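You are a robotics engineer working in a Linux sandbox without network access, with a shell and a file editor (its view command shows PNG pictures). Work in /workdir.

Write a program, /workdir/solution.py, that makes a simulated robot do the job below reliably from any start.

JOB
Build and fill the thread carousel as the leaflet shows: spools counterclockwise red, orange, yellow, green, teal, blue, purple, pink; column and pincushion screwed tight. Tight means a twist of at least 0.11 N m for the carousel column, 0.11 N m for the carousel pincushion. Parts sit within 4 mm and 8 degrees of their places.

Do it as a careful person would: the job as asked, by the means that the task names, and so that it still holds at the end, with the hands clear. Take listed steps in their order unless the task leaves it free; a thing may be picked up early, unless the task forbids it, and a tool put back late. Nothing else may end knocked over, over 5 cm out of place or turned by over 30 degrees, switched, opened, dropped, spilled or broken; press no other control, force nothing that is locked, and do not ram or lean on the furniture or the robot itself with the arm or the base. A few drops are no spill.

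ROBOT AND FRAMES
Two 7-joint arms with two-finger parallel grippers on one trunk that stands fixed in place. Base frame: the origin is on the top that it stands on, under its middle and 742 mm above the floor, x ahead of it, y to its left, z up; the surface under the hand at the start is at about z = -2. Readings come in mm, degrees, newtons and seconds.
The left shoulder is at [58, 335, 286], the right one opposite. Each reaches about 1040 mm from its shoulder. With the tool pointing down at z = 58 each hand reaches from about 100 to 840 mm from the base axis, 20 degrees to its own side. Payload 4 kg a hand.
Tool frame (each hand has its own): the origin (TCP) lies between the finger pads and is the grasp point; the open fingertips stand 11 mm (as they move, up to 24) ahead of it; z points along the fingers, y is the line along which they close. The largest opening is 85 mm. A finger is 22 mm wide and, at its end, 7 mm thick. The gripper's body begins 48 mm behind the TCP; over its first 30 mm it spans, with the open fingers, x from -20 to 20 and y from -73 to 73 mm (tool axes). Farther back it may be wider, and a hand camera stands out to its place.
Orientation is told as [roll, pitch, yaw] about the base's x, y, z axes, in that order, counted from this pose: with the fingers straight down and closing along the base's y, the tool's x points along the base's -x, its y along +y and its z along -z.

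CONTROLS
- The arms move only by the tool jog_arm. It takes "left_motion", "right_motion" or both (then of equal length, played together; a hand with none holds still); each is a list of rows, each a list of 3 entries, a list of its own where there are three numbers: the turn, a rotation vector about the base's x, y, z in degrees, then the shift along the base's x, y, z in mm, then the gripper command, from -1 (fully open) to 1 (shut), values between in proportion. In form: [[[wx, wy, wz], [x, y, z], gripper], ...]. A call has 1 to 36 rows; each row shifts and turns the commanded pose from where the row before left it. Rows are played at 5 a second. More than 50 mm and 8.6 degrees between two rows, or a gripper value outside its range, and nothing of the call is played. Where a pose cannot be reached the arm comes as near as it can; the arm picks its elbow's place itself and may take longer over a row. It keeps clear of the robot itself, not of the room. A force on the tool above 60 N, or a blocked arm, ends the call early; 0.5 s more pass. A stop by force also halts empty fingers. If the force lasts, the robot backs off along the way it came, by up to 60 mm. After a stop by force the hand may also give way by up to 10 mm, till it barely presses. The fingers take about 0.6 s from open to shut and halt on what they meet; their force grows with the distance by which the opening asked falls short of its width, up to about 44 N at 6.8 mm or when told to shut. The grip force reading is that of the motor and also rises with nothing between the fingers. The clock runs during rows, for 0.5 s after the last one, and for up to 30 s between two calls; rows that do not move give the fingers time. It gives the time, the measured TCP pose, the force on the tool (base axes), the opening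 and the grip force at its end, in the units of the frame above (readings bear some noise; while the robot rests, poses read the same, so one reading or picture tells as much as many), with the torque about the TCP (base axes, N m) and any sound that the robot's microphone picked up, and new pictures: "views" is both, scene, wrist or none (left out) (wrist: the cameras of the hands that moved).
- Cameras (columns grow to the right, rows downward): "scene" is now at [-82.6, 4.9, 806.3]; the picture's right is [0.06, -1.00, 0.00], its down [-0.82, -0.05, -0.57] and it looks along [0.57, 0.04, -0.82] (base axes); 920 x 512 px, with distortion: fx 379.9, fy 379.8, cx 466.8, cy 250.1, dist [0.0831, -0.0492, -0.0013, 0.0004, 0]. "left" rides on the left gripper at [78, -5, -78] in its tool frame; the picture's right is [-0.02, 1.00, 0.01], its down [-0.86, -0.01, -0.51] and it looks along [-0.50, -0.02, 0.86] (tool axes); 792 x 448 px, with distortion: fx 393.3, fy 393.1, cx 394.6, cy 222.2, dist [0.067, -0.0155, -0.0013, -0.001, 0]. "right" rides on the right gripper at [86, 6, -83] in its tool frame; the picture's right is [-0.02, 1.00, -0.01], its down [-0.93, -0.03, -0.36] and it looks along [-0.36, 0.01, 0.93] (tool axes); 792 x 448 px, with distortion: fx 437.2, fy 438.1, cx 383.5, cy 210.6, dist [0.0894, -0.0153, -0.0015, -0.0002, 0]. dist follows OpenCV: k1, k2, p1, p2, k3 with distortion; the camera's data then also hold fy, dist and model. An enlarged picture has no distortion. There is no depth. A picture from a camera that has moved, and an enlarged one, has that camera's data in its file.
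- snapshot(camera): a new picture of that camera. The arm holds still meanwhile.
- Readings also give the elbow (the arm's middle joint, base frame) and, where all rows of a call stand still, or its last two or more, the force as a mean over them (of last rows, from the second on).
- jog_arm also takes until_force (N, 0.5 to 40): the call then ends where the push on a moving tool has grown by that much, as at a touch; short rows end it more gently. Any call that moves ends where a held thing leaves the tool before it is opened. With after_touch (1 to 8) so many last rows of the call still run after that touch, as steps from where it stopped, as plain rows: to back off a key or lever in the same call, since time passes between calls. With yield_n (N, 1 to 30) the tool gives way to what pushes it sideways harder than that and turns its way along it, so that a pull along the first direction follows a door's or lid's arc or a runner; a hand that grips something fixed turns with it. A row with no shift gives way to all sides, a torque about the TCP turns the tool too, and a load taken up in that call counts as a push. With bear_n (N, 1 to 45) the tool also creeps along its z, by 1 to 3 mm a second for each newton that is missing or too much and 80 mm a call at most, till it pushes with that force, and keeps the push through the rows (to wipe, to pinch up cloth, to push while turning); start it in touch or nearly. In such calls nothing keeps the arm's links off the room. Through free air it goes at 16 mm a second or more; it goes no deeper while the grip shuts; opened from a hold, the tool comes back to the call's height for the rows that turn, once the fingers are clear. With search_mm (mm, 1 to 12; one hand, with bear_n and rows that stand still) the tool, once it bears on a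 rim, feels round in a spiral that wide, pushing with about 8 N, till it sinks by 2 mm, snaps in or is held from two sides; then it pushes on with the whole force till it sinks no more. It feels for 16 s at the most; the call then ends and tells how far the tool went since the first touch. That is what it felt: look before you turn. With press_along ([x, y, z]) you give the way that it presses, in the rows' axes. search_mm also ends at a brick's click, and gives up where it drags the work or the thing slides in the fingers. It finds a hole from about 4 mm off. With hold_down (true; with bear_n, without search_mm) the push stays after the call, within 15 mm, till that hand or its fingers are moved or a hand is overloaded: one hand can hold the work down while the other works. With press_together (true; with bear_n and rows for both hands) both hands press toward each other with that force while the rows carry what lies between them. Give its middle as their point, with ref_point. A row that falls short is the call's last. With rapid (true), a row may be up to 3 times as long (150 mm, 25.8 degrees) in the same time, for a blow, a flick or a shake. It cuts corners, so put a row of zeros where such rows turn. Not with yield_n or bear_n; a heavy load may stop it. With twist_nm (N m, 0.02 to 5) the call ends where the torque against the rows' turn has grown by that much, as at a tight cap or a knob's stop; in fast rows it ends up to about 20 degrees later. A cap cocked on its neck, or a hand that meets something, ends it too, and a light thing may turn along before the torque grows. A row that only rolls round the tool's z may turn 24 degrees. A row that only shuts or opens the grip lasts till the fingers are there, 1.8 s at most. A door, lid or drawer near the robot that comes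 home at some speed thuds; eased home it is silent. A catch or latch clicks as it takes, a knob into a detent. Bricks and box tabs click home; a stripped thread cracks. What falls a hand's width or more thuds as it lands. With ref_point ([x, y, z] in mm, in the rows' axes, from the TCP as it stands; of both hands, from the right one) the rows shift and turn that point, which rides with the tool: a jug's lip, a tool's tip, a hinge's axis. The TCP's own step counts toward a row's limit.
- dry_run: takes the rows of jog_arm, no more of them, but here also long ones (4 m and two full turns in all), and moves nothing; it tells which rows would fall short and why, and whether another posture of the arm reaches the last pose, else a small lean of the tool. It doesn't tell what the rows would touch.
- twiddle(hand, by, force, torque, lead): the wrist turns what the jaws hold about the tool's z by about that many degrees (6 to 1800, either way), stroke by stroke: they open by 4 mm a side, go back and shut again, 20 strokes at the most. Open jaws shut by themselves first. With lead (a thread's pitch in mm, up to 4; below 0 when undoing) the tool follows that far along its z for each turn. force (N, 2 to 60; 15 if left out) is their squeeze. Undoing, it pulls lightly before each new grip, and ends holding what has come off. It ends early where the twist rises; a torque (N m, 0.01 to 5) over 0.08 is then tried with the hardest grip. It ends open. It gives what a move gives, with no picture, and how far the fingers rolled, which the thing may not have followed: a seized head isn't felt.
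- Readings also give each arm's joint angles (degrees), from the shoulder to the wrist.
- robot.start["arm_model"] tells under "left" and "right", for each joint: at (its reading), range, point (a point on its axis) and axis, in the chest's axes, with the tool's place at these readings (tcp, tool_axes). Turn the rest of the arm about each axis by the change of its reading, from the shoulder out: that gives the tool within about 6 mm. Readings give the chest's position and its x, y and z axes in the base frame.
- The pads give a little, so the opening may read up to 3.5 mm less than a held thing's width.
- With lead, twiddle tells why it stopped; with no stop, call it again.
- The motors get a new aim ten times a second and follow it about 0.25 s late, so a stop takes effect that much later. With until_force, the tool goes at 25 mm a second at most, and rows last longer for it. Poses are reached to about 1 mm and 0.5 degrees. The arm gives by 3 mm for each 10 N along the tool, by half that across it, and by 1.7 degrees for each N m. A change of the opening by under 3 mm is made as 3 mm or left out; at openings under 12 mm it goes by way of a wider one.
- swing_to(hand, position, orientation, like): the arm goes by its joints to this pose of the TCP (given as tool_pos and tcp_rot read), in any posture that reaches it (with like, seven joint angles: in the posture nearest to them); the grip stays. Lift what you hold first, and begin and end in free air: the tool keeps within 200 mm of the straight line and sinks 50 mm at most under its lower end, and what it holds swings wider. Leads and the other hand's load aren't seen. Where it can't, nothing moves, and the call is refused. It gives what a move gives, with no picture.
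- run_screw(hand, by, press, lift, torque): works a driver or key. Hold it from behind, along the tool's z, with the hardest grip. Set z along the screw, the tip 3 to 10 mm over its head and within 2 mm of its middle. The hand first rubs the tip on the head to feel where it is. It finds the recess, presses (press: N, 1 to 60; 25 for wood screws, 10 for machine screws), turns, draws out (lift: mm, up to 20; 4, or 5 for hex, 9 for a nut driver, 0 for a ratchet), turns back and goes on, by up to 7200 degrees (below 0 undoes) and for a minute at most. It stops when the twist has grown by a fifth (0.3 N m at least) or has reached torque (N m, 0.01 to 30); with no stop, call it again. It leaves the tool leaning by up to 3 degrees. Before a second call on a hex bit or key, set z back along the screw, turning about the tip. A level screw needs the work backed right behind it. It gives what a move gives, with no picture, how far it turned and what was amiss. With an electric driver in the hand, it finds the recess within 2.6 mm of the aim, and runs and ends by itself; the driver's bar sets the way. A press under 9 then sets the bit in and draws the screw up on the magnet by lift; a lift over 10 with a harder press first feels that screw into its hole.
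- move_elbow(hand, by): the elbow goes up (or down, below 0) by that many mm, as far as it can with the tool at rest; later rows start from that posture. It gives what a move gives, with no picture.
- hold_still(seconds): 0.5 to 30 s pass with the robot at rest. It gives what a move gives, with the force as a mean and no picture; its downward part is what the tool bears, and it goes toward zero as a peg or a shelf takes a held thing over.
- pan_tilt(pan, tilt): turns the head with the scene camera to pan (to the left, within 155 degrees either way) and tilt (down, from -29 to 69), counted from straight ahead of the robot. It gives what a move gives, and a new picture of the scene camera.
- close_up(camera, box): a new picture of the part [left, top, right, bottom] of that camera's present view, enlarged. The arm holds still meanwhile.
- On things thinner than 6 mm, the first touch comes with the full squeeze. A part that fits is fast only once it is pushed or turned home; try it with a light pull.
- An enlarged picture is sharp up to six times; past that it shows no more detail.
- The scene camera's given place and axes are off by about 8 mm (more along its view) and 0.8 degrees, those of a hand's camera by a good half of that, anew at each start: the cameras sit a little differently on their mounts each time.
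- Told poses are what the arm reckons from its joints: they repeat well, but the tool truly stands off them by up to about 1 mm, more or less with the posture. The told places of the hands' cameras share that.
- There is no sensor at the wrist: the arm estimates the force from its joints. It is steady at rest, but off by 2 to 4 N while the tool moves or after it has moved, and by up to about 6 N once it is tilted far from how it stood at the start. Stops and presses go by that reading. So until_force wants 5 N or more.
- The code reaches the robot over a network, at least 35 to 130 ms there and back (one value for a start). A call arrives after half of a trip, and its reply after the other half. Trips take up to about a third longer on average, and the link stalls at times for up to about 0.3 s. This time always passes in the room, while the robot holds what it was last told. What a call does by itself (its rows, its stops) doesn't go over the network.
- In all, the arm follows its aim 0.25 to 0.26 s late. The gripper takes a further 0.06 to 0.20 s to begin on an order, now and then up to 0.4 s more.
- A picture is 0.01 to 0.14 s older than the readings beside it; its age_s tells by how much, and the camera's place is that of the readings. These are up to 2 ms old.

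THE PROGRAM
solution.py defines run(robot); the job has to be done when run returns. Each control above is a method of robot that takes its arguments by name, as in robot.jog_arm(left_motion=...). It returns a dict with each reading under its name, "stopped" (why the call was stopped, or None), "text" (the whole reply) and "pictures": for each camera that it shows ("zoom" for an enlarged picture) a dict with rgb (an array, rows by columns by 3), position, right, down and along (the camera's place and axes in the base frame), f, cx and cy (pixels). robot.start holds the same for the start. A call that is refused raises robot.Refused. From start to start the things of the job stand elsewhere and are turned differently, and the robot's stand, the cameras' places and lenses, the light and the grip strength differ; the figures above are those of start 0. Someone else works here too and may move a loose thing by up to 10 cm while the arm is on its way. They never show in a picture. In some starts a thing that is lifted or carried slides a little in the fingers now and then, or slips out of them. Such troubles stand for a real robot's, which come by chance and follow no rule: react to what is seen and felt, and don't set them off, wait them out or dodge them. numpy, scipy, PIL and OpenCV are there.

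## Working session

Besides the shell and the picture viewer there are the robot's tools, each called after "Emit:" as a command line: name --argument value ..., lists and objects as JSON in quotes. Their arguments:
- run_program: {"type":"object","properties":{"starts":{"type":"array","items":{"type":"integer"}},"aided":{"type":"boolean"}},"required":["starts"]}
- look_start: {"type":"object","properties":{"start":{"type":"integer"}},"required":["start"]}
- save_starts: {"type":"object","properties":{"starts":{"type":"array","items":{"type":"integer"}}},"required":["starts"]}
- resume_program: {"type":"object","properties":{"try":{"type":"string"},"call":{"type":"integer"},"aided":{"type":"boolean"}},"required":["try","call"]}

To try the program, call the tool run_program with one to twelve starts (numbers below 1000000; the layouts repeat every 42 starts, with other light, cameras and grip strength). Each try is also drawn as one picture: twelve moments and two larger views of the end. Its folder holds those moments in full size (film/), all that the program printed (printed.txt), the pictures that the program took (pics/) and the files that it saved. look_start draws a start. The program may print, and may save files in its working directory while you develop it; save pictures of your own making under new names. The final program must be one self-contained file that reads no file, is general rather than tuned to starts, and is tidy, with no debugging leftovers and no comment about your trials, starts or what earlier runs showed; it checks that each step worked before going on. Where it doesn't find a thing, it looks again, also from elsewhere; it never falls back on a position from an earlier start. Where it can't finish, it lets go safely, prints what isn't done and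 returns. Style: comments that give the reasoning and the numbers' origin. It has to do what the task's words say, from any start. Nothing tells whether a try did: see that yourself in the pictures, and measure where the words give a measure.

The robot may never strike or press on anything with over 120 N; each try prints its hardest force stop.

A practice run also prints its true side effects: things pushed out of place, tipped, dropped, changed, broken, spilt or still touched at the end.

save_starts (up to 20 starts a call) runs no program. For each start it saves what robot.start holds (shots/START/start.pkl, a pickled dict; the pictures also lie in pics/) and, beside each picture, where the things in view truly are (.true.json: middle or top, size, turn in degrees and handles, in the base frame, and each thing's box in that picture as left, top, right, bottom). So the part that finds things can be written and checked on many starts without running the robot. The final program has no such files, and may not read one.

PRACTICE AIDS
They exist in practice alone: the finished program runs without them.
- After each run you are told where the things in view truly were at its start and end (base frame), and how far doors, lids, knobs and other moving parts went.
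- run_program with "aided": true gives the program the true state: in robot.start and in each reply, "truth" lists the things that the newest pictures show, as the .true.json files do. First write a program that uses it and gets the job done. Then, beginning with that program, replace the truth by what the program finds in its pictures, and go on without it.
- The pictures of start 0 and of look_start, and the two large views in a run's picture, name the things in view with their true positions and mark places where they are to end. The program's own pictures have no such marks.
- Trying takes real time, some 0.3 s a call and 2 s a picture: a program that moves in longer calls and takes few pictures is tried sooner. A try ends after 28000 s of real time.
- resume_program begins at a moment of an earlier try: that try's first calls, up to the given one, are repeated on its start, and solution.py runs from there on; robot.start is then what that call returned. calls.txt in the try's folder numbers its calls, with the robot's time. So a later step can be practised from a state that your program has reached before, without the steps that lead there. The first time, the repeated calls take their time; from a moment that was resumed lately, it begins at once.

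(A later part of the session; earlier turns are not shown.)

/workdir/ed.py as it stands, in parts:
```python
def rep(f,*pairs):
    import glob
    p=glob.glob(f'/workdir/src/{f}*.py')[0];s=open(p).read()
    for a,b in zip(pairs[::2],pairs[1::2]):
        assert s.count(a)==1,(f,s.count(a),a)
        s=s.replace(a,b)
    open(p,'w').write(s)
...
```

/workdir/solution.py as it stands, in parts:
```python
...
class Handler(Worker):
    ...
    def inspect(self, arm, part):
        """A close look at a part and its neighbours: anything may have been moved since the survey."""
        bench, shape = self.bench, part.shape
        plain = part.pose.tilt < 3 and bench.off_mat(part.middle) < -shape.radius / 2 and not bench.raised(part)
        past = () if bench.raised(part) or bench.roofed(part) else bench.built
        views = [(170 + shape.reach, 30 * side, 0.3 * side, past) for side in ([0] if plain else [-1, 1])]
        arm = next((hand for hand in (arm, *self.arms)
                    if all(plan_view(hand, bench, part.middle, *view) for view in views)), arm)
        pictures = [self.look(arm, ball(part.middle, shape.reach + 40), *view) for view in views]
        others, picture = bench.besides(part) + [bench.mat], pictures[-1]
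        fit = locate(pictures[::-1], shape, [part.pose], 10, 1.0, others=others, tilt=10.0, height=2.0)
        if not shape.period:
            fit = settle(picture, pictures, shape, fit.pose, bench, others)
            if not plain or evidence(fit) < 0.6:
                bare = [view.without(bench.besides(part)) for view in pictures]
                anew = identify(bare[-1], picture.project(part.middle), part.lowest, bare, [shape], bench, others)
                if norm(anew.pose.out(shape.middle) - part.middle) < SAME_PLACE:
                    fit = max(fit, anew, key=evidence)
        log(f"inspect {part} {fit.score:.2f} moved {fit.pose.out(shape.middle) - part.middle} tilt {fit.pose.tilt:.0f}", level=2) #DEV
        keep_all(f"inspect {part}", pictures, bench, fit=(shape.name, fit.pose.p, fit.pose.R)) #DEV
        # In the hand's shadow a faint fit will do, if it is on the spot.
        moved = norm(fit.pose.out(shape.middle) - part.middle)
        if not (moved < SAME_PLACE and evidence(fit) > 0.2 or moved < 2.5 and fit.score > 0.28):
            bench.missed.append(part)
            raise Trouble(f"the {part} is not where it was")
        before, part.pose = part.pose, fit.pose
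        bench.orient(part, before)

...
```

View /workdir/pics/m.png

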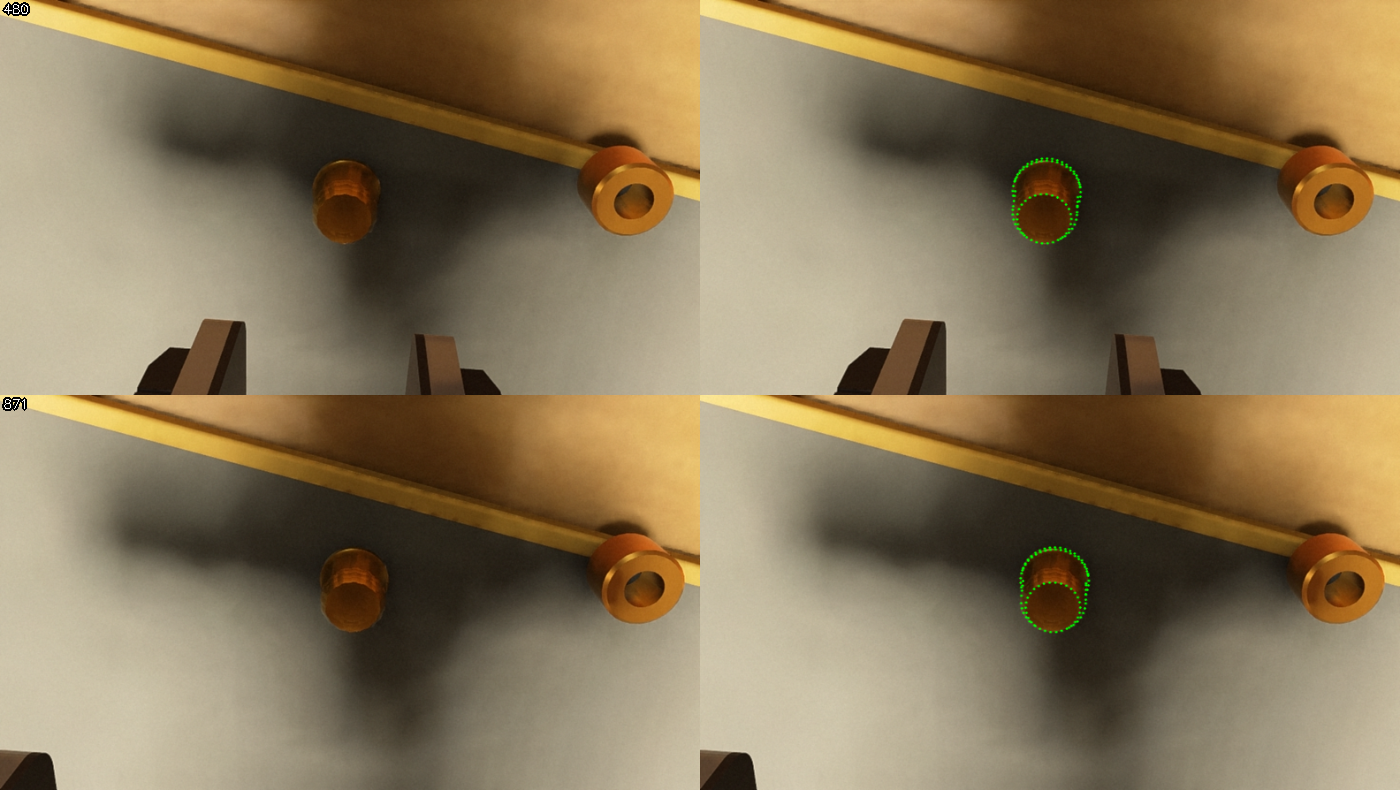

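```bash
cd /workdir && python3 - <<'E'
from ed import *
rep('75',"""        # In the hand's shadow a faint fit will do, if it is on the spot.
""","""        # In the hand's shadow a faint fit will do, if it is as near the spot as the survey's far views can tell.
""")
rep('75',"moved < 2.5 and fit.score > 0.28","moved < 6 and fit.score > 0.28")
E
./mkfinal.sh solution.py && cp solution.py final_050.py && cat src/80_build.py tail_final.py | grep -v '#DEV$' && grep -n -i -E 'log\(|keep_all|DEBUG|truth|pickle|open\(' solution.py
```

```text
2100 solution.py
unused globals ['run']
unused attrs set()
name_colours unused {'row'}
outline unused {'eye'}


class Builder(Handler):
    """Puts the carousel together. `in_hand` is the part last taken for seating, until it is seen to sit.
    The carousel is `shaken` from the time that a part is screwed on until it has been looked over."""

    in_hand = None
    shaken = False
    patience = 7

    def plan_mount(self, arm, part, seat, held):
        """The tool pose that seats a part held like this, and the opening for letting go, or None."""
        others, shape, width = self.bench.besides(part), part.shape, HOLDS[part.shape][0]
        best, most = None, -np.inf
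        for yaw, play in itertools.product(range(0, 360, 10), (5, 3.5)):
            tool = Pose(seat.p, turn(UP * yaw)) @ held.inverse()
            ease = min(arm.ease(tool), arm.ease(tool.shifted(UP * (ENTRY[shape] + 15))))
            if ease > 0:
                boxes = arm.boxes(width + 2 * play)
                free = clearance(tool, boxes, others, min(7.0, self.bench.room(tool, boxes)))
                merit = free + play + 2 * min(ease, 1.5) - arm.strain(tool) / 2
                if free > 0 and merit > most:
                    best, most = (tool, width + 2 * play), merit
        return best

    def able(self, part, seat):
        """The arms that could bring the part to this seat, the nearer one first."""
        return [arm for arm in sorted(self.arms, key=lambda arm: norm(seat.p - arm.shoulder))
                if self.plan_mount(arm, part, seat, held_straight(part.shape))]

    def straddle(self, part, higher):
        """Brings open fingers round a part on the carousel's axis, that much higher than
        where they held it at first. Gives the arm and its opening."""
        arm = self.arm_for(part.middle)
        own = self.deck.pose.inverse() @ part.pose
        self.sight([self.look(arm, ball(self.deck.middle, self.deck.shape.reach), 240, twist) for twist in (-50, 50)])
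        part.pose = self.deck.pose @ own
        plan = self.plan_mount(arm, part, part.pose.shifted(UP * higher), held_straight(part.shape))
        if not plan:
            raise Trouble(f"the {part} is out of reach")
        tool, opening = plan
        arm.jaws(opening)
        self.travel(arm, tool.shifted(UP * 80))
        if arm.feel(tool) > 2.5:
            raise Trouble(f"the fingers met something on the way to the {part}")
        arm.take(part)
        return arm, opening

    def spin_deck(self):
        """Turns the upper turntable on by its hub, which brings its far pins within reach."""
        deck = self.deck
        arm, opening = self.straddle(deck, 7)
        riders = [(part, deck.pose.inverse() @ part.pose) for part in self.on_deck()]
        arm.jaws(0)
        arm.roll(-38)
        for part, own in riders:
            part.pose = deck.pose @ own
        self.let_go(arm, opening)

    def slip_on(self, arm, index):
        """Lowers the held part over its pin. Gives the opening for letting go."""
        part, shape = arm.load, arm.load.shape
        entry = ENTRY[shape]
        for attempt in range(4):
            plan = self.plan_mount(arm, part, self.seat(index), arm.held)
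            if not plan:
                raise Trouble(f"the {arm.side} hand cannot seat the {part}")
            tool, opening = plan
            if shape.period:
                self.travel(arm, tool.shifted(UP * (entry + 12)))
            else:
                # Held a little aside, the part leaves the pin in view. One camera sees both, so its errors cancel.
                aside = [tool.shifted(UP * (entry + z) - tool.R[:, 0] * (shape.radius + 2)) for z in (15, 35, 55)]
                self.travel(arm, max(aside, key=lambda pose: min(margin(arm, pose, self.bench), 2)))
                self.sight([arm.shoot(ball(self.deck.middle, self.deck.shape.radius))])
            self.gauge(arm)
            upright = part.pose.turned(swing(part.pose.axis, UP), part.pose.p)
            tool = Pose(self.seat(index).p, upright.R) @ arm.held.inverse()
            self.travel(arm, tool.shifted(UP * (entry + 9)))
            arm.trim(tool.shifted(UP * (entry + 3)))
            # A screwed part stops where its thread begins.
            end = tool.p[2] + THREAD * (shape in SCREWED)
            arm.feel(arm.aim.shifted(UP * (end - arm.tool.p[2])), slow=7.0)
            # Feeling round for the hole would drag a turntable along, so a pin gets a second look first.
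            if arm.tool.p[2] - end > 3 and (attempt or not STEPS[index][2].period):
                arm.play([arm.aim] * 3, bear_n=8, search_mm=3)
                arm.aim = arm.tool
                arm.feel(arm.aim.shifted(UP * (end - arm.tool.p[2])))
            if arm.tool.p[2] - end < 3:
                return opening
            arm.move(arm.aim.shifted(UP * (tool.p[2] + entry + 10 - arm.tool.p[2])), stride=8.0)
        raise Trouble(f"the {part} does not go on")

    def shows_seated(self, picture, part, proud=0.0):
        """Whether the picture shows the part on its seat, or at most `proud` mm over it."""
        seat, others = self.seat(part.step), [other for other in self.bench.built if other is not part]
        guesses = [Pose(seat.p + UP * z, turn(UP * bearing(part.pose.R[:, 0]))) for z in {0.0, proud}]
        fit = locate([picture], part.shape, guesses, 3, 0.8, others=others, tilt=5.0, height=2.0)
        if seated := fit.score > 0.3 and norm(fit.pose.p - seat.p) < 3.5 + proud and fit.pose.tilt < 6:
            part.pose = seat.spun(bearing(fit.pose.R[:, 0] @ seat.R))
        return seated

    def is_seated(self, arm, part, twists=(None, 60, -60), proud=0.0):
        """Looks for the part on its seat, from where the hand is (twist None) and if need be from elsewhere."""
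        points = np.vstack([ball(self.deck.middle, self.deck.shape.radius),
                            ball(self.seat(part.step).out(part.shape.middle), part.shape.reach)])
        for twist in twists:
            picture = arm.shoot(points) if twist is None else self.look(arm, points, 230, twist)
            if not part.shape.period:
                self.sight([picture])
            if self.shows_seated(picture, part, proud):
                return True
        return False

    def look_over(self):
        """Screwing shakes the deck's load. What is then not seen on its pin from any side has to be put on again."""
        unseen = [part for part in self.bench.built[1:] if STEPS[part.step][2] is self.deck.shape]
        for twist, sideways in ((0, 0), (100, 0), (-100, 0), (-50, -0.3), (50, 0.3)):
            if unseen:
                points = ball(self.deck.middle, self.deck.shape.reach + 10)
                picture = self.look(self.active or self.arm_for(points[0]), points, 240, twist, sideways)
                self.sight([picture])
                unseen = [part for part in unseen if not self.shows_seated(picture, part)]
        self.shaken = False
        if unseen:
            self.bench.built = [part for part in self.bench.built if part not in unseen]
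            raise Trouble(f"a {unseen[0].shape.name} has come off its pin")

    def fetch(self, index):
        """Gets a part for this step into a hand that can seat it, setting it up or passing it on as need be."""
        shape, colour, host, _ = STEPS[index]
        parts = [part for part in self.bench.loose if (part.shape, part.colour) == (shape, colour)]
        if not parts:
            raise Trouble(f"no {Part(shape, None, colour)} is in view")
        # One that has fallen onto the carousel would be in the way of its fellows.
        parts = list(filter(self.bench.raised, parts)) or parts
        for _ in range(12):
            if not (able := self.able(parts[0], self.seat(index))):
                if not host.period:
                    raise Trouble("the carousel is out of reach")
                self.spin_deck()
                continue
            chosen = self.choose(parts, able)
            if not chosen and self.make_room(parts[0]):
                continue
            if not (chosen := chosen or self.choose(parts, able, tight=True)):
                self.bench.missed.append(parts[0])
                raise Trouble(f"the {parts[0]} is hemmed in")
            arm, part, _ = chosen
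            if shape.period:
                # A turntable in the hand hides the spindle, so the hand looks at that first.
                points = ball(self.deck.middle, self.deck.shape.reach)
                self.sight([self.look(arm, points, 260, twist) for twist in (-70, 70)],
                           maybe_hidden=gap(part, self.bench.built) < 3)
            if self.pick(*chosen) and arm in able:
                return arm
            self.put_down(arm, able)
        raise Trouble(f"no hand gets the {shape.name} to its seat")

    def screw(self, arm):
        """Turns the part down its thread from where that begins, and tries how tight it is."""
        part, lowest = arm.load, arm.tool.p[2] - THREAD - 1
        for _ in range(4):
            stopped = arm.twiddle(360 * (THREAD / PITCH + 1))
            # The measured twist has to be over the mark by three times its noise. Where the pads creep
            # it reads too low; then the part is tight if it stops a second go at once.
            if any(arm.twist(degrees) > TIGHT + 0.15 for degrees in (4, 12, 22)) or stopped and arm.twiddle(60):
                return
            # A thread that has not caught leaves the part where it was, and the fingers too low on it.
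            if not stopped and arm.tool.p[2] < lowest:
                arm.move(arm.aim.shifted(UP * THREAD))
        raise Trouble(f"the {part} does not come tight")

    def screw_again(self, part):
        """Takes hold of a part that was left standing on its stud, and screws it tight."""
        part.pose = self.seat(part.step)
        arm, opening = self.straddle(part, THREAD)
        self.screw(arm)
        self.let_go(arm, opening)

    def do_step(self, index):
        if STEPS[index][0] is LARGE:
            self.clear_round_base()
        arm = self.fetch(index)
        part = self.in_hand = arm.load
        part.step = index
        opening = self.slip_on(arm, index)
        if part.shape in SCREWED:
            self.screw(arm)
        self.let_go(arm, opening)
        if not self.is_seated(arm, part):
            raise Trouble(f"the {part} is not on its seat")
        self.tick_off(part)

    def tick_off(self, part):
        self.bench.loose.remove(part)
        self.bench.built.append(part)
        self.in_hand, self.shaken = None, part.shape in SCREWED

    def back_off(self):
        """Draws the working hand straight out of wherever it is, and parks it. Gives it if it still holds a part."""
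        if arm := self.active:
            if arm.grip < 1:
                arm.load = None
            if arm.tool.p[2] < arm.home.p[2]:
                arm.go(arm.aim.shifted(75 * (UP if arm.load else -arm.aim.axis)), stride=10.0)
            self.park()
        return next((arm for arm in self.arms if arm.load), None)

    def take_stock(self):
        """After trouble nothing is taken for granted: frees the hand, and finds the carousel and all parts anew."""
        holder = self.back_off()
        wide = self.head.shoot(ball(self.deck.middle, 220))
        part, near = None if holder else self.in_hand, self.arm_for(self.deck.middle)
        # A turntable that got onto its spindle hides the deck under it.
        seated = part and part.shape.period and self.is_seated(near, part, [0])
        if not seated:
            self.sight([wide], 130, maybe_hidden=True)
        if holder:
            self.travel(holder, holder.home)
            self.put_down(holder, self.arms)
        elif part and (seated or self.is_seated(near, part, [0, 60], THREAD * (part.shape in SCREWED))):
            if part.shape in SCREWED:
                self.screw_again(part)
            if self.is_seated(self.active, part, [0, 60, -60]):
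                return self.tick_off(part)
        self.in_hand = None
        self.survey()

    def build(self):
        """Works through the steps. Each gets several tries."""
        failures = 0
        while self.todo or self.shaken:
            try:
                if not self.ready:
                    self.get_ready()
                    self.survey()
                elif failures:
                    self.take_stock()
                if self.shaken:
                    self.look_over()
                elif self.todo:
                    self.do_step(self.todo[0])
                failures = 0
            except Exception as trouble:  # also a refused call, or a fit that breaks down on an odd picture
                failures += 1
                if failures > self.patience:
                    return self.give_up(trouble)
        self.park()

    def empty_hand(self):
        for arm in self.arms:
            if arm.load:
                self.put_down(arm, self.arms)

    def give_up(self, reason):
        """Sets down what is in hand, takes the hands away and tells what is left to do."""
        for action in (self.back_off, self.empty_hand, self.park):
            try:
                action()
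            except (Trouble, self.robot.Refused) as trouble:
                print(f"While clearing the hands: {trouble}.")
        left = ", ".join(str(Part(STEPS[index][0], None, STEPS[index][1])) for index in self.todo)
        print(f"Stopped because {reason}.", f"Not on the carousel: {left}." if left else "The last check is not done.")


def run(robot):
    Builder(robot).build()
352:        return np.log(cv2.GaussianBlur(self.rgb.astype(np.float32), (0, 0), 0.5 * shrink + 0.3) + 30.0)
```

Emit:
run_program --starts '[1300,1400,1500,1600,1700,1800,1900,2100,2200,2300]'

```text
start 1300: the program ran to its end; ended at 1563 s after 717 calls; force stops 0; side effects: none; picture: runs/050_start1300/film.png
truly, at the start (base frame, mm): carousel base middle [516.0, 50.0, 47.0], turned 76.0 degrees; bearing ring middle [598.0, -78.0, 15.0], turned 28.0 degrees; large turntable middle [454.0, -214.0, 29.0], turned -77.0 degrees; carousel spool middle [529.0, 393.0, 31.0], turned 85.0 degrees; carousel spool middle [366.0, 99.0, 31.0], turned 98.0 degrees; carousel spool middle [620.0, 253.0, 31.0], turned 128.0 degrees; carousel spool middle [464.0, 269.0, 31.0], turned 21.0 degrees; carousel spool middle [567.0, 295.0, 31.0], turned 154.0 degrees; carousel spool middle [600.0, 208.0, 31.0], turned 145.0 degrees; carousel spool middle [647.0, 130.0, 31.0], turned -81.0 degrees; carousel spool middle [670.0, 327.0, 14.0], turned 98.0 degrees; small turntable middle [424.0, 351.0, 23.0], turned -16.0 degrees; carousel bobbin middle [666.0, -188.0, 15.0], turned 40.0 degrees; carousel thimble middle [335.0, 138.0, 8.0], turned -110.0 degrees; carousel bobbin middle [400.0, -82.0, 15.0], turned 119.0 degrees; carousel thimble middle [445.0, 224.0, 20.0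], turned 49.0 degrees
truly, at the end (base frame, mm): carousel base middle [516.0, 50.0, 47.0], turned 72.0 degrees; bearing ring middle [516.0, 50.0, 35.0], turned 45.0 degrees; large turntable middle [516.0, 50.0, 61.0], turned -53.0 degrees; carousel spool middle [570.0, 91.0, 72.0], turned 48.0 degrees; carousel spool middle [526.0, 117.0, 72.0], turned 104.0 degrees; carousel spool middle [475.0, 105.0, 72.0], turned 86.0 degrees; carousel spool middle [448.0, 59.0, 72.0], turned -63.0 degrees; carousel spool middle [461.0, 9.0, 72.0], turned 121.0 degrees; carousel spool middle [506.0, -17.0, 72.0], turned 121.0 degrees; carousel spool middle [556.0, -5.0, 72.0], turned -96.0 degrees; carousel spool middle [583.0, 40.0, 72.0], turned 77.0 degrees; small turntable middle [515.0, 50.0, 136.0], turned -49.0 degrees; carousel bobbin middle [544.0, 17.0, 136.0], turned 18.0 degrees; carousel thimble middle [558.0, 58.0, 141.0], turned -74.0 degrees; carousel bobbin middle [472.0, 42.0, 136.0], turned 145.0 degrees; carousel thimble middle [487.0, 83.0, 141.0], turned -55.0 degrees

start 1400: the program ran to its end; ended at 1417 s after 668 calls; force stops 0; side effects: none; picture: runs/050_start1400/film.png
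truly, at the start (base frame, mm): carousel base middle [440.0, 65.0, 41.0], turned 102.0 degrees; bearing ring middle [696.0, -155.0, 7.0], turned -77.0 degrees; large turntable middle [516.0, -194.0, 24.0], turned 155.0 degrees; carousel spool middle [392.0, 249.0, 26.0], turned 179.0 degrees; carousel spool middle [475.0, 263.0, 26.0], turned -39.0 degrees; carousel spool middle [525.0, 432.0, 26.0], turned -179.0 degrees; carousel spool middle [568.0, 180.0, 26.0], turned -78.0 degrees; carousel spool middle [553.0, 334.0, 26.0], turned -109.0 degrees; carousel spool middle [607.0, 442.0, 26.0], turned -87.0 degrees; carousel spool middle [613.0, 377.0, 26.0], turned 148.0 degrees; carousel spool middle [547.0, 270.0, 26.0], turned -17.0 degrees; small turntable middle [393.0, 416.0, 18.0], turned 169.0 degrees; carousel bobbin middle [677.0, 88.0, 4.0], turned -90.0 degrees; carousel thimble middle [478.0, 217.0, 15.0], turned 95.0 degrees; carousel bobbin middle [384.0, 166.0, 10.0], turned 162.0 degrees; carousel thimble middle [521.0, -56.0, 15.0], turned 12.0 degrees
truly, at the end (base frame, mm): carousel base middle [439.0, 65.0, 41.0], turned 95.0 degrees; large turntable middle [440.0, 65.0, 56.0], turned -180.0 degrees; carousel spool middle [487.0, 113.0, 67.0], turned 163.0 degrees; carousel spool middle [439.0, 133.0, 67.0], turned -53.0 degrees; carousel spool middle [391.0, 112.0, 67.0], turned 155.0 degrees; carousel spool middle [372.0, 64.0, 67.0], turned -123.0 degrees; carousel spool middle [391.0, 16.0, 67.0], turned -172.0 degrees; carousel spool middle [440.0, -4.0, 67.0], turned -143.0 degrees; carousel spool middle [488.0, 17.0, 67.0], turned 122.0 degrees; carousel spool middle [508.0, 65.0, 67.0], turned -82.0 degrees; small turntable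 middle [439.0, 65.0, 131.0], turned 115.0 degrees; carousel bobbin middle [414.0, 29.0, 131.0], turned 124.0 degrees; carousel thimble middle [464.0, 100.0, 136.0], turned -21.0 degrees; carousel bobbin middle [421.0, 104.0, 131.0], turned 96.0 degrees; carousel thimble middle [395.0, 68.0, 136.0], turned 55.0 degrees; carousel bobbin middle [483.0, 61.0, 131.0], turned -20.0 degrees

start 1500: the program ran to its end; ended at 1404 s after 644 calls; force stops 0; side effects: none; picture: runs/050_start1500/film.png
truly, at the start (base frame, mm): carousel base middle [495.0, 81.0, 45.0], turned 14.0 degrees; bearing ring middle [628.0, -162.0, 14.0], turned -136.0 degrees; large turntable middle [437.0, -237.0, 28.0], turned -22.0 degrees; carousel spool middle [586.0, 263.0, 30.0], turned 73.0 degrees; carousel spool middle [439.0, 230.0, 30.0], turned 160.0 degrees; carousel spool middle [513.0, 309.0, 30.0], turned -74.0 degrees; carousel spool middle [599.0, 198.0, 30.0], turned 73.0 degrees; carousel spool middle [600.0, -81.0, 30.0], turned 18.0 degrees; carousel spool middle [359.0, 255.0, 30.0], turned -96.0 degrees; carousel spool middle [608.0, 331.0, 30.0], turned -147.0 degrees; carousel spool middle [571.0, 398.0, 30.0], turned -158.0 degrees; small turntable middle [419.0, 406.0, 22.0], turned 15.0 degrees; carousel bobbin middle [629.0, -21.0, 14.0], turned -109.0 degrees; carousel thimble middle [371.0, 157.0, 19.0], turned -134.0 degrees; carousel bobbin middle [452.0, -73.0, 14.0], turned 139.0 degrees; carousel thimble middle [360.0, 97.0, 19.0], turned -164.0 degrees
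truly, at the end (base frame, mm): carousel base middle [495.0, 82.0, 45.0], turned 11.0 degrees; bearing ring middle [495.0, 82.0, 34.0], turned -117.0 degrees; large turntable middle [495.0, 82.0, 60.0], turned 3.0 degrees; carousel spool middle [541.0, 132.0, 71.0], turned 61.0 degrees; carousel spool middle [492.0, 150.0, 71.0], turned 148.0 degrees; carousel spool middle [445.0, 128.0, 71.0], turned -87.0 degrees; carousel spool middle [427.0, 79.0, 71.0], turned 20.0 degrees; carousel spool middle [449.0, 32.0, 71.0], turned 15.0 degrees; carousel spool middle [498.0, 14.0, 71.0], turned -119.0 degrees; carousel spool middle [545.0, 36.0, 71.0], turned -159.0 degrees; carousel spool middle [562.0, 85.0, 71.0], turned 130.0 degrees; small turntable middle [495.0, 82.0, 135.0], turned -33.0 degrees; carousel bobbin middle [456.0, 62.0, 135.0], turned -81.0 degrees; carousel thimble middle [459.0, 105.0, 140.0], turned -167.0 degrees; carousel bobbin middle [497.0, 126.0, 135.0], turned 135.0 degrees; carousel thimble middle [534.0, 102.0, 140.0], turned -108.0 degrees

start 1600: the program ran to its end; ended at 1324 s after 607 calls; force stops 0; side effects: none; picture: runs/050_start1600/film.png
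truly, at the start (base frame, mm): carousel base middle [453.0, 61.0, 41.0], turned -91.0 degrees; bearing ring middle [408.0, -135.0, 10.0], turned -14.0 degrees; large turntable middle [477.0, -251.0, 24.0], turned 156.0 degrees; carousel spool middle [591.0, 284.0, 26.0], turned 45.0 degrees; carousel spool middle [367.0, -43.0, 26.0], turned 69.0 degrees; carousel spool middle [578.0, 244.0, 26.0], turned -112.0 degrees; carousel spool middle [560.0, 177.0, 26.0], turned 178.0 degrees; carousel spool middle [462.0, 206.0, 26.0], turned -121.0 degrees; carousel spool middle [470.0, 360.0, 26.0], turned -98.0 degrees; carousel spool middle [502.0, 348.0, 26.0], turned -79.0 degrees; carousel spool middle [551.0, 357.0, 26.0], turned -124.0 degrees; small turntable middle [326.0, 352.0, 18.0], turned -80.0 degrees; carousel bobbin middle [359.0, -113.0, 10.0], turned 19.0 degrees; carousel thimble middle [342.0, 150.0, 15.0], turned 112.0 degrees; carousel bobbin middle [453.0, -140.0, 10.0], turned -43.0 degrees; carousel thimble middle [644.0, -180.0, 15.0], turned -162.0 degrees
truly, at the end (base frame, mm): carousel base middle [452.0, 61.0, 41.0], turned -94.0 degrees; bearing ring middle [452.0, 61.0, 30.0], turned 8.0 degrees; large turntable middle [452.0, 61.0, 56.0], turned -180.0 degrees; carousel spool middle [500.0, 109.0, 67.0], turned 22.0 degrees; carousel spool middle [452.0, 128.0, 67.0], turned 97.0 degrees; carousel spool middle [404.0, 109.0, 67.0], turned -145.0 degrees; carousel spool middle [384.0, 61.0, 67.0], turned 116.0 degrees; carousel spool middle [404.0, 13.0, 67.0], turned -153.0 degrees; carousel spool middle [452.0, -7.0, 67.0], turned -141.0 degrees; carousel spool middle [501.0, 13.0, 67.0], turned -102.0 degrees; carousel spool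 middle [520.0, 61.0, 67.0], turned 164.0 degrees; small turntable middle [452.0, 61.0, 131.0], turned -112.0 degrees; carousel bobbin middle [496.0, 67.0, 131.0], turned 45.0 degrees; carousel thimble middle [469.0, 101.0, 136.0], turned 78.0 degrees; carousel bobbin middle [426.0, 95.0, 131.0], turned -27.0 degrees; carousel thimble middle [409.0, 55.0, 136.0], turned -165.0 degrees

start 1700: the program ran to its end; ended at 1326 s after 624 calls; force stops 0; side effects: none; picture: runs/050_start1700/film.png
truly, at the start (base frame, mm): carousel base middle [513.0, -11.0, 45.0], turned 79.0 degrees; bearing ring middle [640.0, -304.0, 13.0], turned -3.0 degrees; large turntable middle [476.0, -277.0, 27.0], turned 148.0 degrees; carousel spool middle [511.0, 180.0, 29.0], turned 33.0 degrees; carousel spool middle [473.0, 146.0, 29.0], turned 170.0 degrees; carousel spool middle [371.0, 132.0, 29.0], turned -56.0 degrees; carousel spool middle [508.0, 269.0, 29.0], turned -77.0 degrees; carousel spool middle [549.0, 306.0, 29.0], turned 11.0 degrees; carousel spool middle [400.0, 32.0, 29.0], turned 152.0 degrees; carousel spool middle [602.0, 209.0, 29.0], turned 29.0 degrees; carousel spool middle [403.0, 223.0, 29.0], turned -121.0 degrees; small turntable middle [406.0, 361.0, 21.0], turned 2.0 degrees; carousel bobbin middle [370.0, -100.0, 9.0], turned 85.0 degrees; carousel thimble middle [383.0, 80.0, 18.0], turned 137.0 degrees; carousel bobbin middle [661.0, -160.0, 13.0], turned -125.0 degrees; carousel thimble middle [618.0, 137.0, 18.0], turned -7.0 degrees
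truly, at the end (base frame, mm): carousel base middle [512.0, -11.0, 45.0], turned 70.0 degrees; large turntable middle [513.0, -12.0, 59.0], turned 171.0 degrees; carousel spool middle [567.0, 28.0, 70.0], turned 18.0 degrees; carousel spool middle [524.0, 55.0, 70.0], turned 153.0 degrees; carousel spool middle [473.0, 43.0, 70.0], turned -55.0 degrees; carousel spool middle [445.0, -1.0, 70.0], turned -145.0 degrees; carousel spool middle [457.0, -52.0, 70.0], turned -37.0 degrees; carousel spool middle [501.0, -79.0, 70.0], turned 131.0 degrees; carousel spool middle [552.0, -67.0, 70.0], turned 10.0 degrees; carousel spool middle [580.0, -23.0, 70.0], turned -179.0 degrees; small turntable middle [513.0, -12.0, 134.0], turned -43.0 degrees; carousel bobbin middle [545.0, -41.0, 134.0], turned 156.0 degrees; carousel thimble middle [480.0, 18.0, 139.0], turned 158.0 degrees; carousel bobbin middle [471.0, -25.0, 134.0], turned -114.0 degrees; carousel thimble middle [504.0, -55.0, 139.0], turned -96.0 degrees; carousel bobbin middle [522.0, 31.0, 134.0], turned 91.0 degrees

start 1800: the program ran to its end; ended at 1734 s after 772 calls; force stops 0; side effects: none; picture: runs/050_start1800/film.png
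truly, at the start (base frame, mm): carousel base middle [515.0, -64.0, 46.0], turned 103.0 degrees; bearing ring middle [626.0, -436.0, 14.0], turned -169.0 degrees; large turntable middle [424.0, -317.0, 28.0], turned 178.0 degrees; carousel spool middle [387.0, -38.0, 30.0], turned 154.0 degrees; carousel spool middle [421.0, 144.0, 30.0], turned -1.0 degrees; carousel spool middle [536.0, 124.0, 30.0], turned 85.0 degrees; carousel spool middle [666.0, -66.0, 30.0], turned -99.0 degrees; carousel spool middle [673.0, 283.0, 30.0], turned 78.0 degrees; carousel spool middle [721.0, 164.0, 13.0], turned 92.0 degrees; carousel spool middle [642.0, 86.0, 30.0], turned -143.0 degrees; carousel spool middle [703.0, -34.0, 13.0], turned 77.0 degrees; small turntable middle [510.0, 362.0, 19.0], turned -30.0 degrees; carousel bobbin middle [639.0, -273.0, 14.0], turned -138.0 degrees; carousel thimble middle [574.0, 158.0, 19.0], turned -114.0 degrees; carousel bobbin middle [625.0, -226.0, 14.0], turned 104.0 degrees; carousel thimble middle [391.0, 313.0, 7.0], turned 77.0 degrees
truly, at the end (base frame, mm): carousel base middle [515.0, -63.0, 46.0], turned 100.0 degrees; large turntable middle [515.0, -63.0, 60.0], turned -158.0 degrees; carousel spool middle [542.0, 0.0, 71.0], turned 142.0 degrees; carousel spool middle [490.0, 0.0, 71.0], turned -13.0 degrees; carousel spool middle [453.0, -36.0, 71.0], turned 71.0 degrees; carousel spool middle [453.0, -88.0, 71.0], turned -52.0 degrees; carousel spool middle [489.0, -126.0, 71.0], turned 35.0 degrees; carousel spool middle [541.0, -126.0, 71.0], turned -75.0 degrees; carousel spool middle [578.0, -89.0, 71.0], turned -116.0 degrees; carousel spool middle [579.0, -38.0, 71.0], turned 142.0 degrees; small turntable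 middle [515.0, -63.0, 135.0], turned -94.0 degrees; carousel bobbin middle [478.0, -38.0, 135.0], turned -143.0 degrees; carousel thimble middle [518.0, -19.0, 140.0], turned 172.0 degrees; carousel bobbin middle [554.0, -44.0, 135.0], turned 108.0 degrees; carousel thimble middle [551.0, -87.0, 140.0], turned -78.0 degrees; carousel bobbin middle [512.0, -106.0, 135.0], turned -40.0 degrees

start 1900: the program ran to its end; ended at 1243 s after 595 calls; force stops 0; side effects: none; picture: runs/050_start1900/film.png
truly, at the start (base frame, mm): carousel base middle [586.0, 58.0, 42.0], turned -10.0 degrees; bearing ring middle [536.0, -153.0, 11.0], turned -123.0 degrees; large turntable middle [419.0, -273.0, 25.0], turned -126.0 degrees; carousel spool middle [508.0, 227.0, 27.0], turned 61.0 degrees; carousel spool middle [608.0, 197.0, 27.0], turned -151.0 degrees; carousel spool middle [623.0, 376.0, 27.0], turned 155.0 degrees; carousel spool middle [527.0, 289.0, 27.0], turned 133.0 degrees; carousel spool middle [686.0, 408.0, 9.0], turned -64.0 degrees; carousel spool middle [587.0, 286.0, 27.0], turned 166.0 degrees; carousel spool middle [358.0, 245.0, 27.0], turned 94.0 degrees; carousel spool middle [496.0, 169.0, 27.0], turned 29.0 degrees; small turntable middle [364.0, 384.0, 19.0], turned -18.0 degrees; carousel bobbin middle [357.0, 137.0, 11.0], turned 78.0 degrees; carousel thimble middle [369.0, 65.0, 16.0], turned -134.0 degrees; carousel bobbin middle [411.0, -113.0, 11.0], turned -142.0 degrees; carousel thimble middle [371.0, -29.0, 16.0], turned 103.0 degrees
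truly, at the end (base frame, mm): carousel base middle [586.0, 59.0, 42.0], turned -16.0 degrees; bearing ring middle [587.0, 60.0, 31.0], turned -108.0 degrees; large turntable middle [587.0, 59.0, 57.0], turned -98.0 degrees; carousel spool middle [641.0, 100.0, 68.0], turned 49.0 degrees; carousel spool middle [596.0, 126.0, 68.0], turned -154.0 degrees; carousel spool middle [546.0, 113.0, 68.0], turned 131.0 degrees; carousel spool middle [520.0, 69.0, 68.0], turned 61.0 degrees; carousel spool middle [532.0, 18.0, 68.0], turned 85.0 degrees; carousel spool middle [577.0, -8.0, 68.0], turned 133.0 degrees; carousel spool middle [627.0, 5.0, 68.0], turned 79.0 degrees; carousel spool middle [654.0, 50.0, 68.0], turned -25.0 degrees; small turntable middle [587.0, 60.0, 132.0], turned -57.0 degrees; carousel bobbin middle [610.0, 23.0, 132.0], turned 60.0 degrees; carousel thimble middle [567.0, 21.0, 137.0], turned 150.0 degrees; carousel bobbin middle [543.0, 57.0, 132.0], turned -118.0 degrees; carousel thimble middle [563.0, 96.0, 137.0], turned 96.0 degrees

start 2100: the program ran to its end; ended at 1351 s after 612 calls; force stops 0; side effects: none; picture: runs/050_start2100/film.png
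truly, at the start (base frame, mm): carousel base middle [407.0, -19.0, 46.0], turned 122.0 degrees; bearing ring middle [630.0, -262.0, 11.0], turned -20.0 degrees; large turntable middle [444.0, -276.0, 28.0], turned -177.0 degrees; carousel spool middle [597.0, 48.0, 30.0], turned 64.0 degrees; carousel spool middle [560.0, 210.0, 30.0], turned -107.0 degrees; carousel spool middle [438.0, 265.0, 30.0], turned 94.0 degrees; carousel spool middle [347.0, 265.0, 30.0], turned -146.0 degrees; carousel spool middle [585.0, 371.0, 30.0], turned -50.0 degrees; carousel spool middle [631.0, 324.0, 13.0], turned -93.0 degrees; carousel spool middle [310.0, 160.0, 30.0], turned -163.0 degrees; carousel spool middle [536.0, 276.0, 30.0], turned 98.0 degrees; small turntable middle [386.0, 362.0, 22.0], turned 81.0 degrees; carousel bobbin middle [595.0, -217.0, 14.0], turned -145.0 degrees; carousel thimble middle [584.0, -4.0, 19.0], turned -95.0 degrees; carousel bobbin middle [366.0, -167.0, 14.0], turned 46.0 degrees; carousel thimble middle [613.0, 98.0, 9.0], turned 166.0 degrees
truly, at the end (base frame, mm): carousel base middle [406.0, -18.0, 46.0], turned 115.0 degrees; bearing ring middle [406.0, -17.0, 34.0], turned -2.0 degrees; large turntable middle [406.0, -18.0, 60.0], turned -143.0 degrees; carousel spool middle [461.0, 23.0, 71.0], turned 60.0 degrees; carousel spool middle [416.0, 49.0, 71.0], turned -131.0 degrees; carousel spool middle [365.0, 37.0, 71.0], turned 79.0 degrees; carousel spool middle [339.0, -8.0, 71.0], turned 149.0 degrees; carousel spool middle [352.0, -59.0, 71.0], turned -115.0 degrees; carousel spool middle [396.0, -85.0, 71.0], turned -102.0 degrees; carousel spool middle [447.0, -72.0, 71.0], turned -159.0 degrees; carousel spool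 middle [474.0, -28.0, 71.0], turned 23.0 degrees; small turntable middle [406.0, -18.0, 135.0], turned 27.0 degrees; carousel bobbin middle [404.0, -61.0, 135.0], turned -90.0 degrees; carousel thimble middle [408.0, 26.0, 140.0], turned -40.0 degrees; carousel bobbin middle [369.0, 6.0, 135.0], turned 49.0 degrees; carousel thimble middle [443.0, -41.0, 140.0], turned 159.0 degrees

start 2200: the program ran to its end; ended at 1464 s after 677 calls; force stops 0; side effects: none; picture: runs/050_start2200/film.png
truly, at the start (base frame, mm): carousel base middle [476.0, 42.0, 38.0], turned 0.0 degrees; bearing ring middle [573.0, -296.0, 7.0], turned -29.0 degrees; large turntable middle [400.0, -238.0, 21.0], turned 55.0 degrees; carousel spool middle [585.0, 36.0, 23.0], turned 84.0 degrees; carousel spool middle [496.0, 455.0, 5.0], turned 4.0 degrees; carousel spool middle [468.0, 250.0, 23.0], turned -4.0 degrees; carousel spool middle [482.0, 384.0, 23.0], turned 166.0 degrees; carousel spool middle [393.0, 255.0, 23.0], turned 54.0 degrees; carousel spool middle [582.0, 255.0, 23.0], turned 105.0 degrees; carousel spool middle [528.0, 281.0, 23.0], turned 152.0 degrees; carousel spool middle [551.0, 370.0, 23.0], turned -75.0 degrees; small turntable middle [341.0, 358.0, 15.0], turned 139.0 degrees; carousel bobbin middle [447.0, 190.0, 7.0], turned 110.0 degrees; carousel thimble middle [607.0, -63.0, 0.0], turned 96.0 degrees; carousel bobbin middle [535.0, -125.0, 7.0], turned -178.0 degrees; carousel thimble middle [379.0, 164.0, 12.0], turned -121.0 degrees
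truly, at the end (base frame, mm): carousel base middle [476.0, 43.0, 38.0], turned -3.0 degrees; large turntable middle [477.0, 43.0, 53.0], turned 81.0 degrees; carousel spool middle [531.0, 83.0, 64.0], turned 81.0 degrees; carousel spool middle [487.0, 110.0, 64.0], turned 121.0 degrees; carousel spool middle [436.0, 98.0, 64.0], turned -17.0 degrees; carousel spool middle [409.0, 53.0, 64.0], turned 83.0 degrees; carousel spool middle [421.0, 3.0, 64.0], turned 22.0 degrees; carousel spool middle [466.0, -24.0, 64.0], turned 71.0 degrees; carousel spool middle [516.0, -12.0, 64.0], turned 129.0 degrees; carousel spool middle [544.0, 32.0, 64.0], turned -157.0 degrees; small turntable middle [476.0, 43.0, 128.0], turned 96.0 degrees; carousel bobbin middle [517.0, 26.0, 128.0], turned 95.0 degrees; carousel thimble middle [481.0, 0.0, 133.0], turned -59.0 degrees; carousel bobbin middle [471.0, 87.0, 128.0], turned -142.0 degrees; carousel thimble middle [436.0, 61.0, 133.0], turned 145.0 degrees; carousel bobbin middle [441.0, 18.0, 128.0], turned 116.0 degrees

start 2300: the program ran to its end; ended at 1333 s after 616 calls; force stops 0; side effects: none; picture: runs/050_start2300/film.png
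truly, at the start (base frame, mm): carousel base middle [450.0, 120.0, 47.0], turned 69.0 degrees; bearing ring middle [608.0, -125.0, 16.0], turned 165.0 degrees; large turntable middle [475.0, -190.0, 30.0], turned -106.0 degrees; carousel spool middle [599.0, 308.0, 32.0], turned 94.0 degrees; carousel spool middle [628.0, 495.0, 14.0], turned -33.0 degrees; carousel spool middle [524.0, 449.0, 32.0], turned 91.0 degrees; carousel spool middle [570.0, 403.0, 32.0], turned 156.0 degrees; carousel spool middle [488.0, 351.0, 32.0], turned -112.0 degrees; carousel spool middle [592.0, -25.0, 32.0], turned 7.0 degrees; carousel spool middle [618.0, 90.0, 32.0], turned 75.0 degrees; carousel spool middle [560.0, 345.0, 32.0], turned 24.0 degrees; small turntable middle [383.0, 377.0, 24.0], turned -82.0 degrees; carousel bobbin middle [315.0, 140.0, 10.0], turned 101.0 degrees; carousel thimble middle [431.0, -64.0, 21.0], turned -24.0 degrees; carousel bobbin middle [584.0, -279.0, 16.0], turned -148.0 degrees; carousel thimble middle [351.0, 227.0, 21.0], turned -151.0 degrees
truly, at the end (base frame, mm): carousel base middle [449.0, 122.0, 47.0], turned 64.0 degrees; bearing ring middle [449.0, 122.0, 36.0], turned -170.0 degrees; large turntable middle [449.0, 122.0, 62.0], turned -81.0 degrees; carousel spool middle [489.0, 178.0, 73.0], turned 70.0 degrees; carousel spool middle [438.0, 189.0, 73.0], turned -125.0 degrees; carousel spool middle [394.0, 162.0, 73.0], turned 77.0 degrees; carousel spool middle [383.0, 111.0, 73.0], turned 61.0 degrees; carousel spool middle [409.0, 66.0, 73.0], turned -156.0 degrees; carousel spool middle [460.0, 55.0, 73.0], turned 2.0 degrees; carousel spool middle [505.0, 82.0, 73.0], turned 91.0 degrees; carousel spool middle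 [517.0, 133.0, 73.0], turned -40.0 degrees; small turntable middle [449.0, 122.0, 137.0], turned -126.0 degrees; carousel bobbin middle [493.0, 117.0, 137.0], turned 56.0 degrees; carousel thimble middle [474.0, 157.0, 142.0], turned -9.0 degrees; carousel bobbin middle [424.0, 86.0, 137.0], turned -122.0 degrees; carousel thimble middle [406.0, 126.0, 142.0], turned 104.0 degrees
```

```bash
cd /workdir; wc -c runs/050_*/printed.txt; cat runs/050_*/printed.txt | head -20; cat ends2.py; timeout 300 python3 ends2.py 050
```

```text
0 runs/050_start1300/printed.txt
0 runs/050_start1400/printed.txt
0 runs/050_start1500/printed.txt
0 runs/050_start1600/printed.txt
0 runs/050_start1700/printed.txt
0 runs/050_start1800/printed.txt
0 runs/050_start1900/printed.txt
0 runs/050_start2100/printed.txt
0 runs/050_start2200/printed.txt
0 runs/050_start2300/printed.txt
0 total
exec(open('dev.py').read())
import re
tops=[];tr=[];fin=[]
for d in sorted(glob.glob(f'runs/{sys.argv[1]}*')):
    C=[l.split() for l in open(d+'/calls.txt') if l[0].isdigit()]
    Z=sorted(glob.glob(d+'/pics/*_zoom.png'),key=lambda f:int(f.split('/')[-1].split('_')[0]))
    k=''.join({'close_up':'c','jog_arm':'j','twiddle':'t'}.get(c[3],'o') for c in C)
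    assert k.count('c')==len(Z)
    rd=lambda i,t,s=(384,217):label(cv2.resize(cv2.imread(Z[i])[...,::-1],s,interpolation=cv2.INTER_AREA),d[9:]+' '+t)
    S=[m.start() for m in re.finditer('c{7,}',k)]
    print(d,'surveys at',[C[i][1] for i in S],'twiddles',[C[i][1] for i,x in enumerate(k) if x=='t'])
    tops.append(rd(-3,'before cushion'))
    for i in S[1:]:
        n=k[:i].count('c');tr+=[rd(n-j,f'{C[i][1]}s -{j}',(300,170)) for j in (3,2,1)]
    im=cv2.imread(sorted(glob.glob(d+'/film/*'))[-1])[...,::-1];fin.append(label(im[110:327,128:512],d[9:]))
sheet(tops+fin,5)
if tr: sheet(tr,6,'/workdir/pics/m2.png')
runs/050_start1300 surveys at ['109.0', '822.0', '1303.2'] twiddles ['613.5', '630.5', '647.0', '663.6', '680.2', '696.4', '713.0', '729.5', '750.3', '779.3', '1412.5', '1429.8', '1447.3', '1464.2', '1481.5', '1498.6', '1515.7', '1539.2']
runs/050_start1400 surveys at ['107.0', '813.0'] twiddles ['594.4', '611.1', '627.5', '643.9', '660.3', '676.7', '693.0', '709.4', '731.3', '759.6', '1269.6', '1286.7', '1303.4', '1320.0', '1336.6', '1353.6', '1370.2', '1394.0']
runs/050_start1500 surveys at ['109.7', '971.8'] twiddles ['604.3', '621.4', '638.1', '654.7', '671.4', '688.3', '705.0', '721.6', '741.7', '759.8', '792.5', '1255.5', '1272.5', '1289.3', '1306.1', '1323.3', '1340.1', '1356.9', '1382.0']
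runs/050_start1600 surveys at ['112.3'] twiddles ['560.4', '577.4', '594.6', '611.2', '627.4', '643.9', '660.1', '676.8', '699.8', '728.7', '1177.6', '1194.7', '1211.7', '1228.5', '1245.2', '1262.0', '1278.7', '1302.7']
runs/050_start1700 surveys at ['106.3'] twiddles ['527.2', '543.6', '559.9', '576.2', '592.5', '608.7', '625.0', '641.4', '663.2', '1172.9', '1190.0', '1206.6', '1223.2', '1239.7', '1256.2', '1272.8', '1297.1']
runs/050_start1800 surveys at ['106.5', '629.5', '820.9'] twiddles ['914.9', '931.5', '947.9', '964.1', '980.3', '996.5', '1012.7', '1029.1', '1051.1', '1080.8', '1587.4', '1604.3', '1621.0', '1637.7', '1654.3', '1671.0', '1687.7', '1711.8']
runs/050_start1900 surveys at ['127.8'] twiddles ['599.2', '616.3', '633.1', '649.9', '666.9', '683.7', '700.8', '724.1', '752.1', '1097.2', '1114.4', '1131.9', '1149.2', '1166.7', '1184.4', '1201.6', '1224.8']
runs/050_start2100 surveys at ['110.4'] twiddles ['670.0', '686.3', '702.6', '719.0', '735.3', '751.5', '767.7', '783.9', '805.9', '1201.3', '1218.4', '1235.2', '1251.9', '1268.6', '1285.6', '1302.8', '1327.0']
runs/050_start2200 surveys at ['111.1', '951.8'] twiddles ['634.8', '651.2', '667.8', '684.1', '700.4', '717.1', '734.2', '750.8', '773.3', '802.7', '1316.4', '1333.4', '1350.3', '1366.9', '1383.6', '1400.2', '1416.8', '1440.8']
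runs/050_start2300 surveys at ['110.8', '428.1'] twiddles ['730.8', '747.6', '763.7', '780.1', '796.5', '813.1', '829.4', '845.9', '866.6', '1192.7', '1209.6', '1226.2', '1242.9', '1259.5', '1276.2', '1293.0', '1318.0']
```

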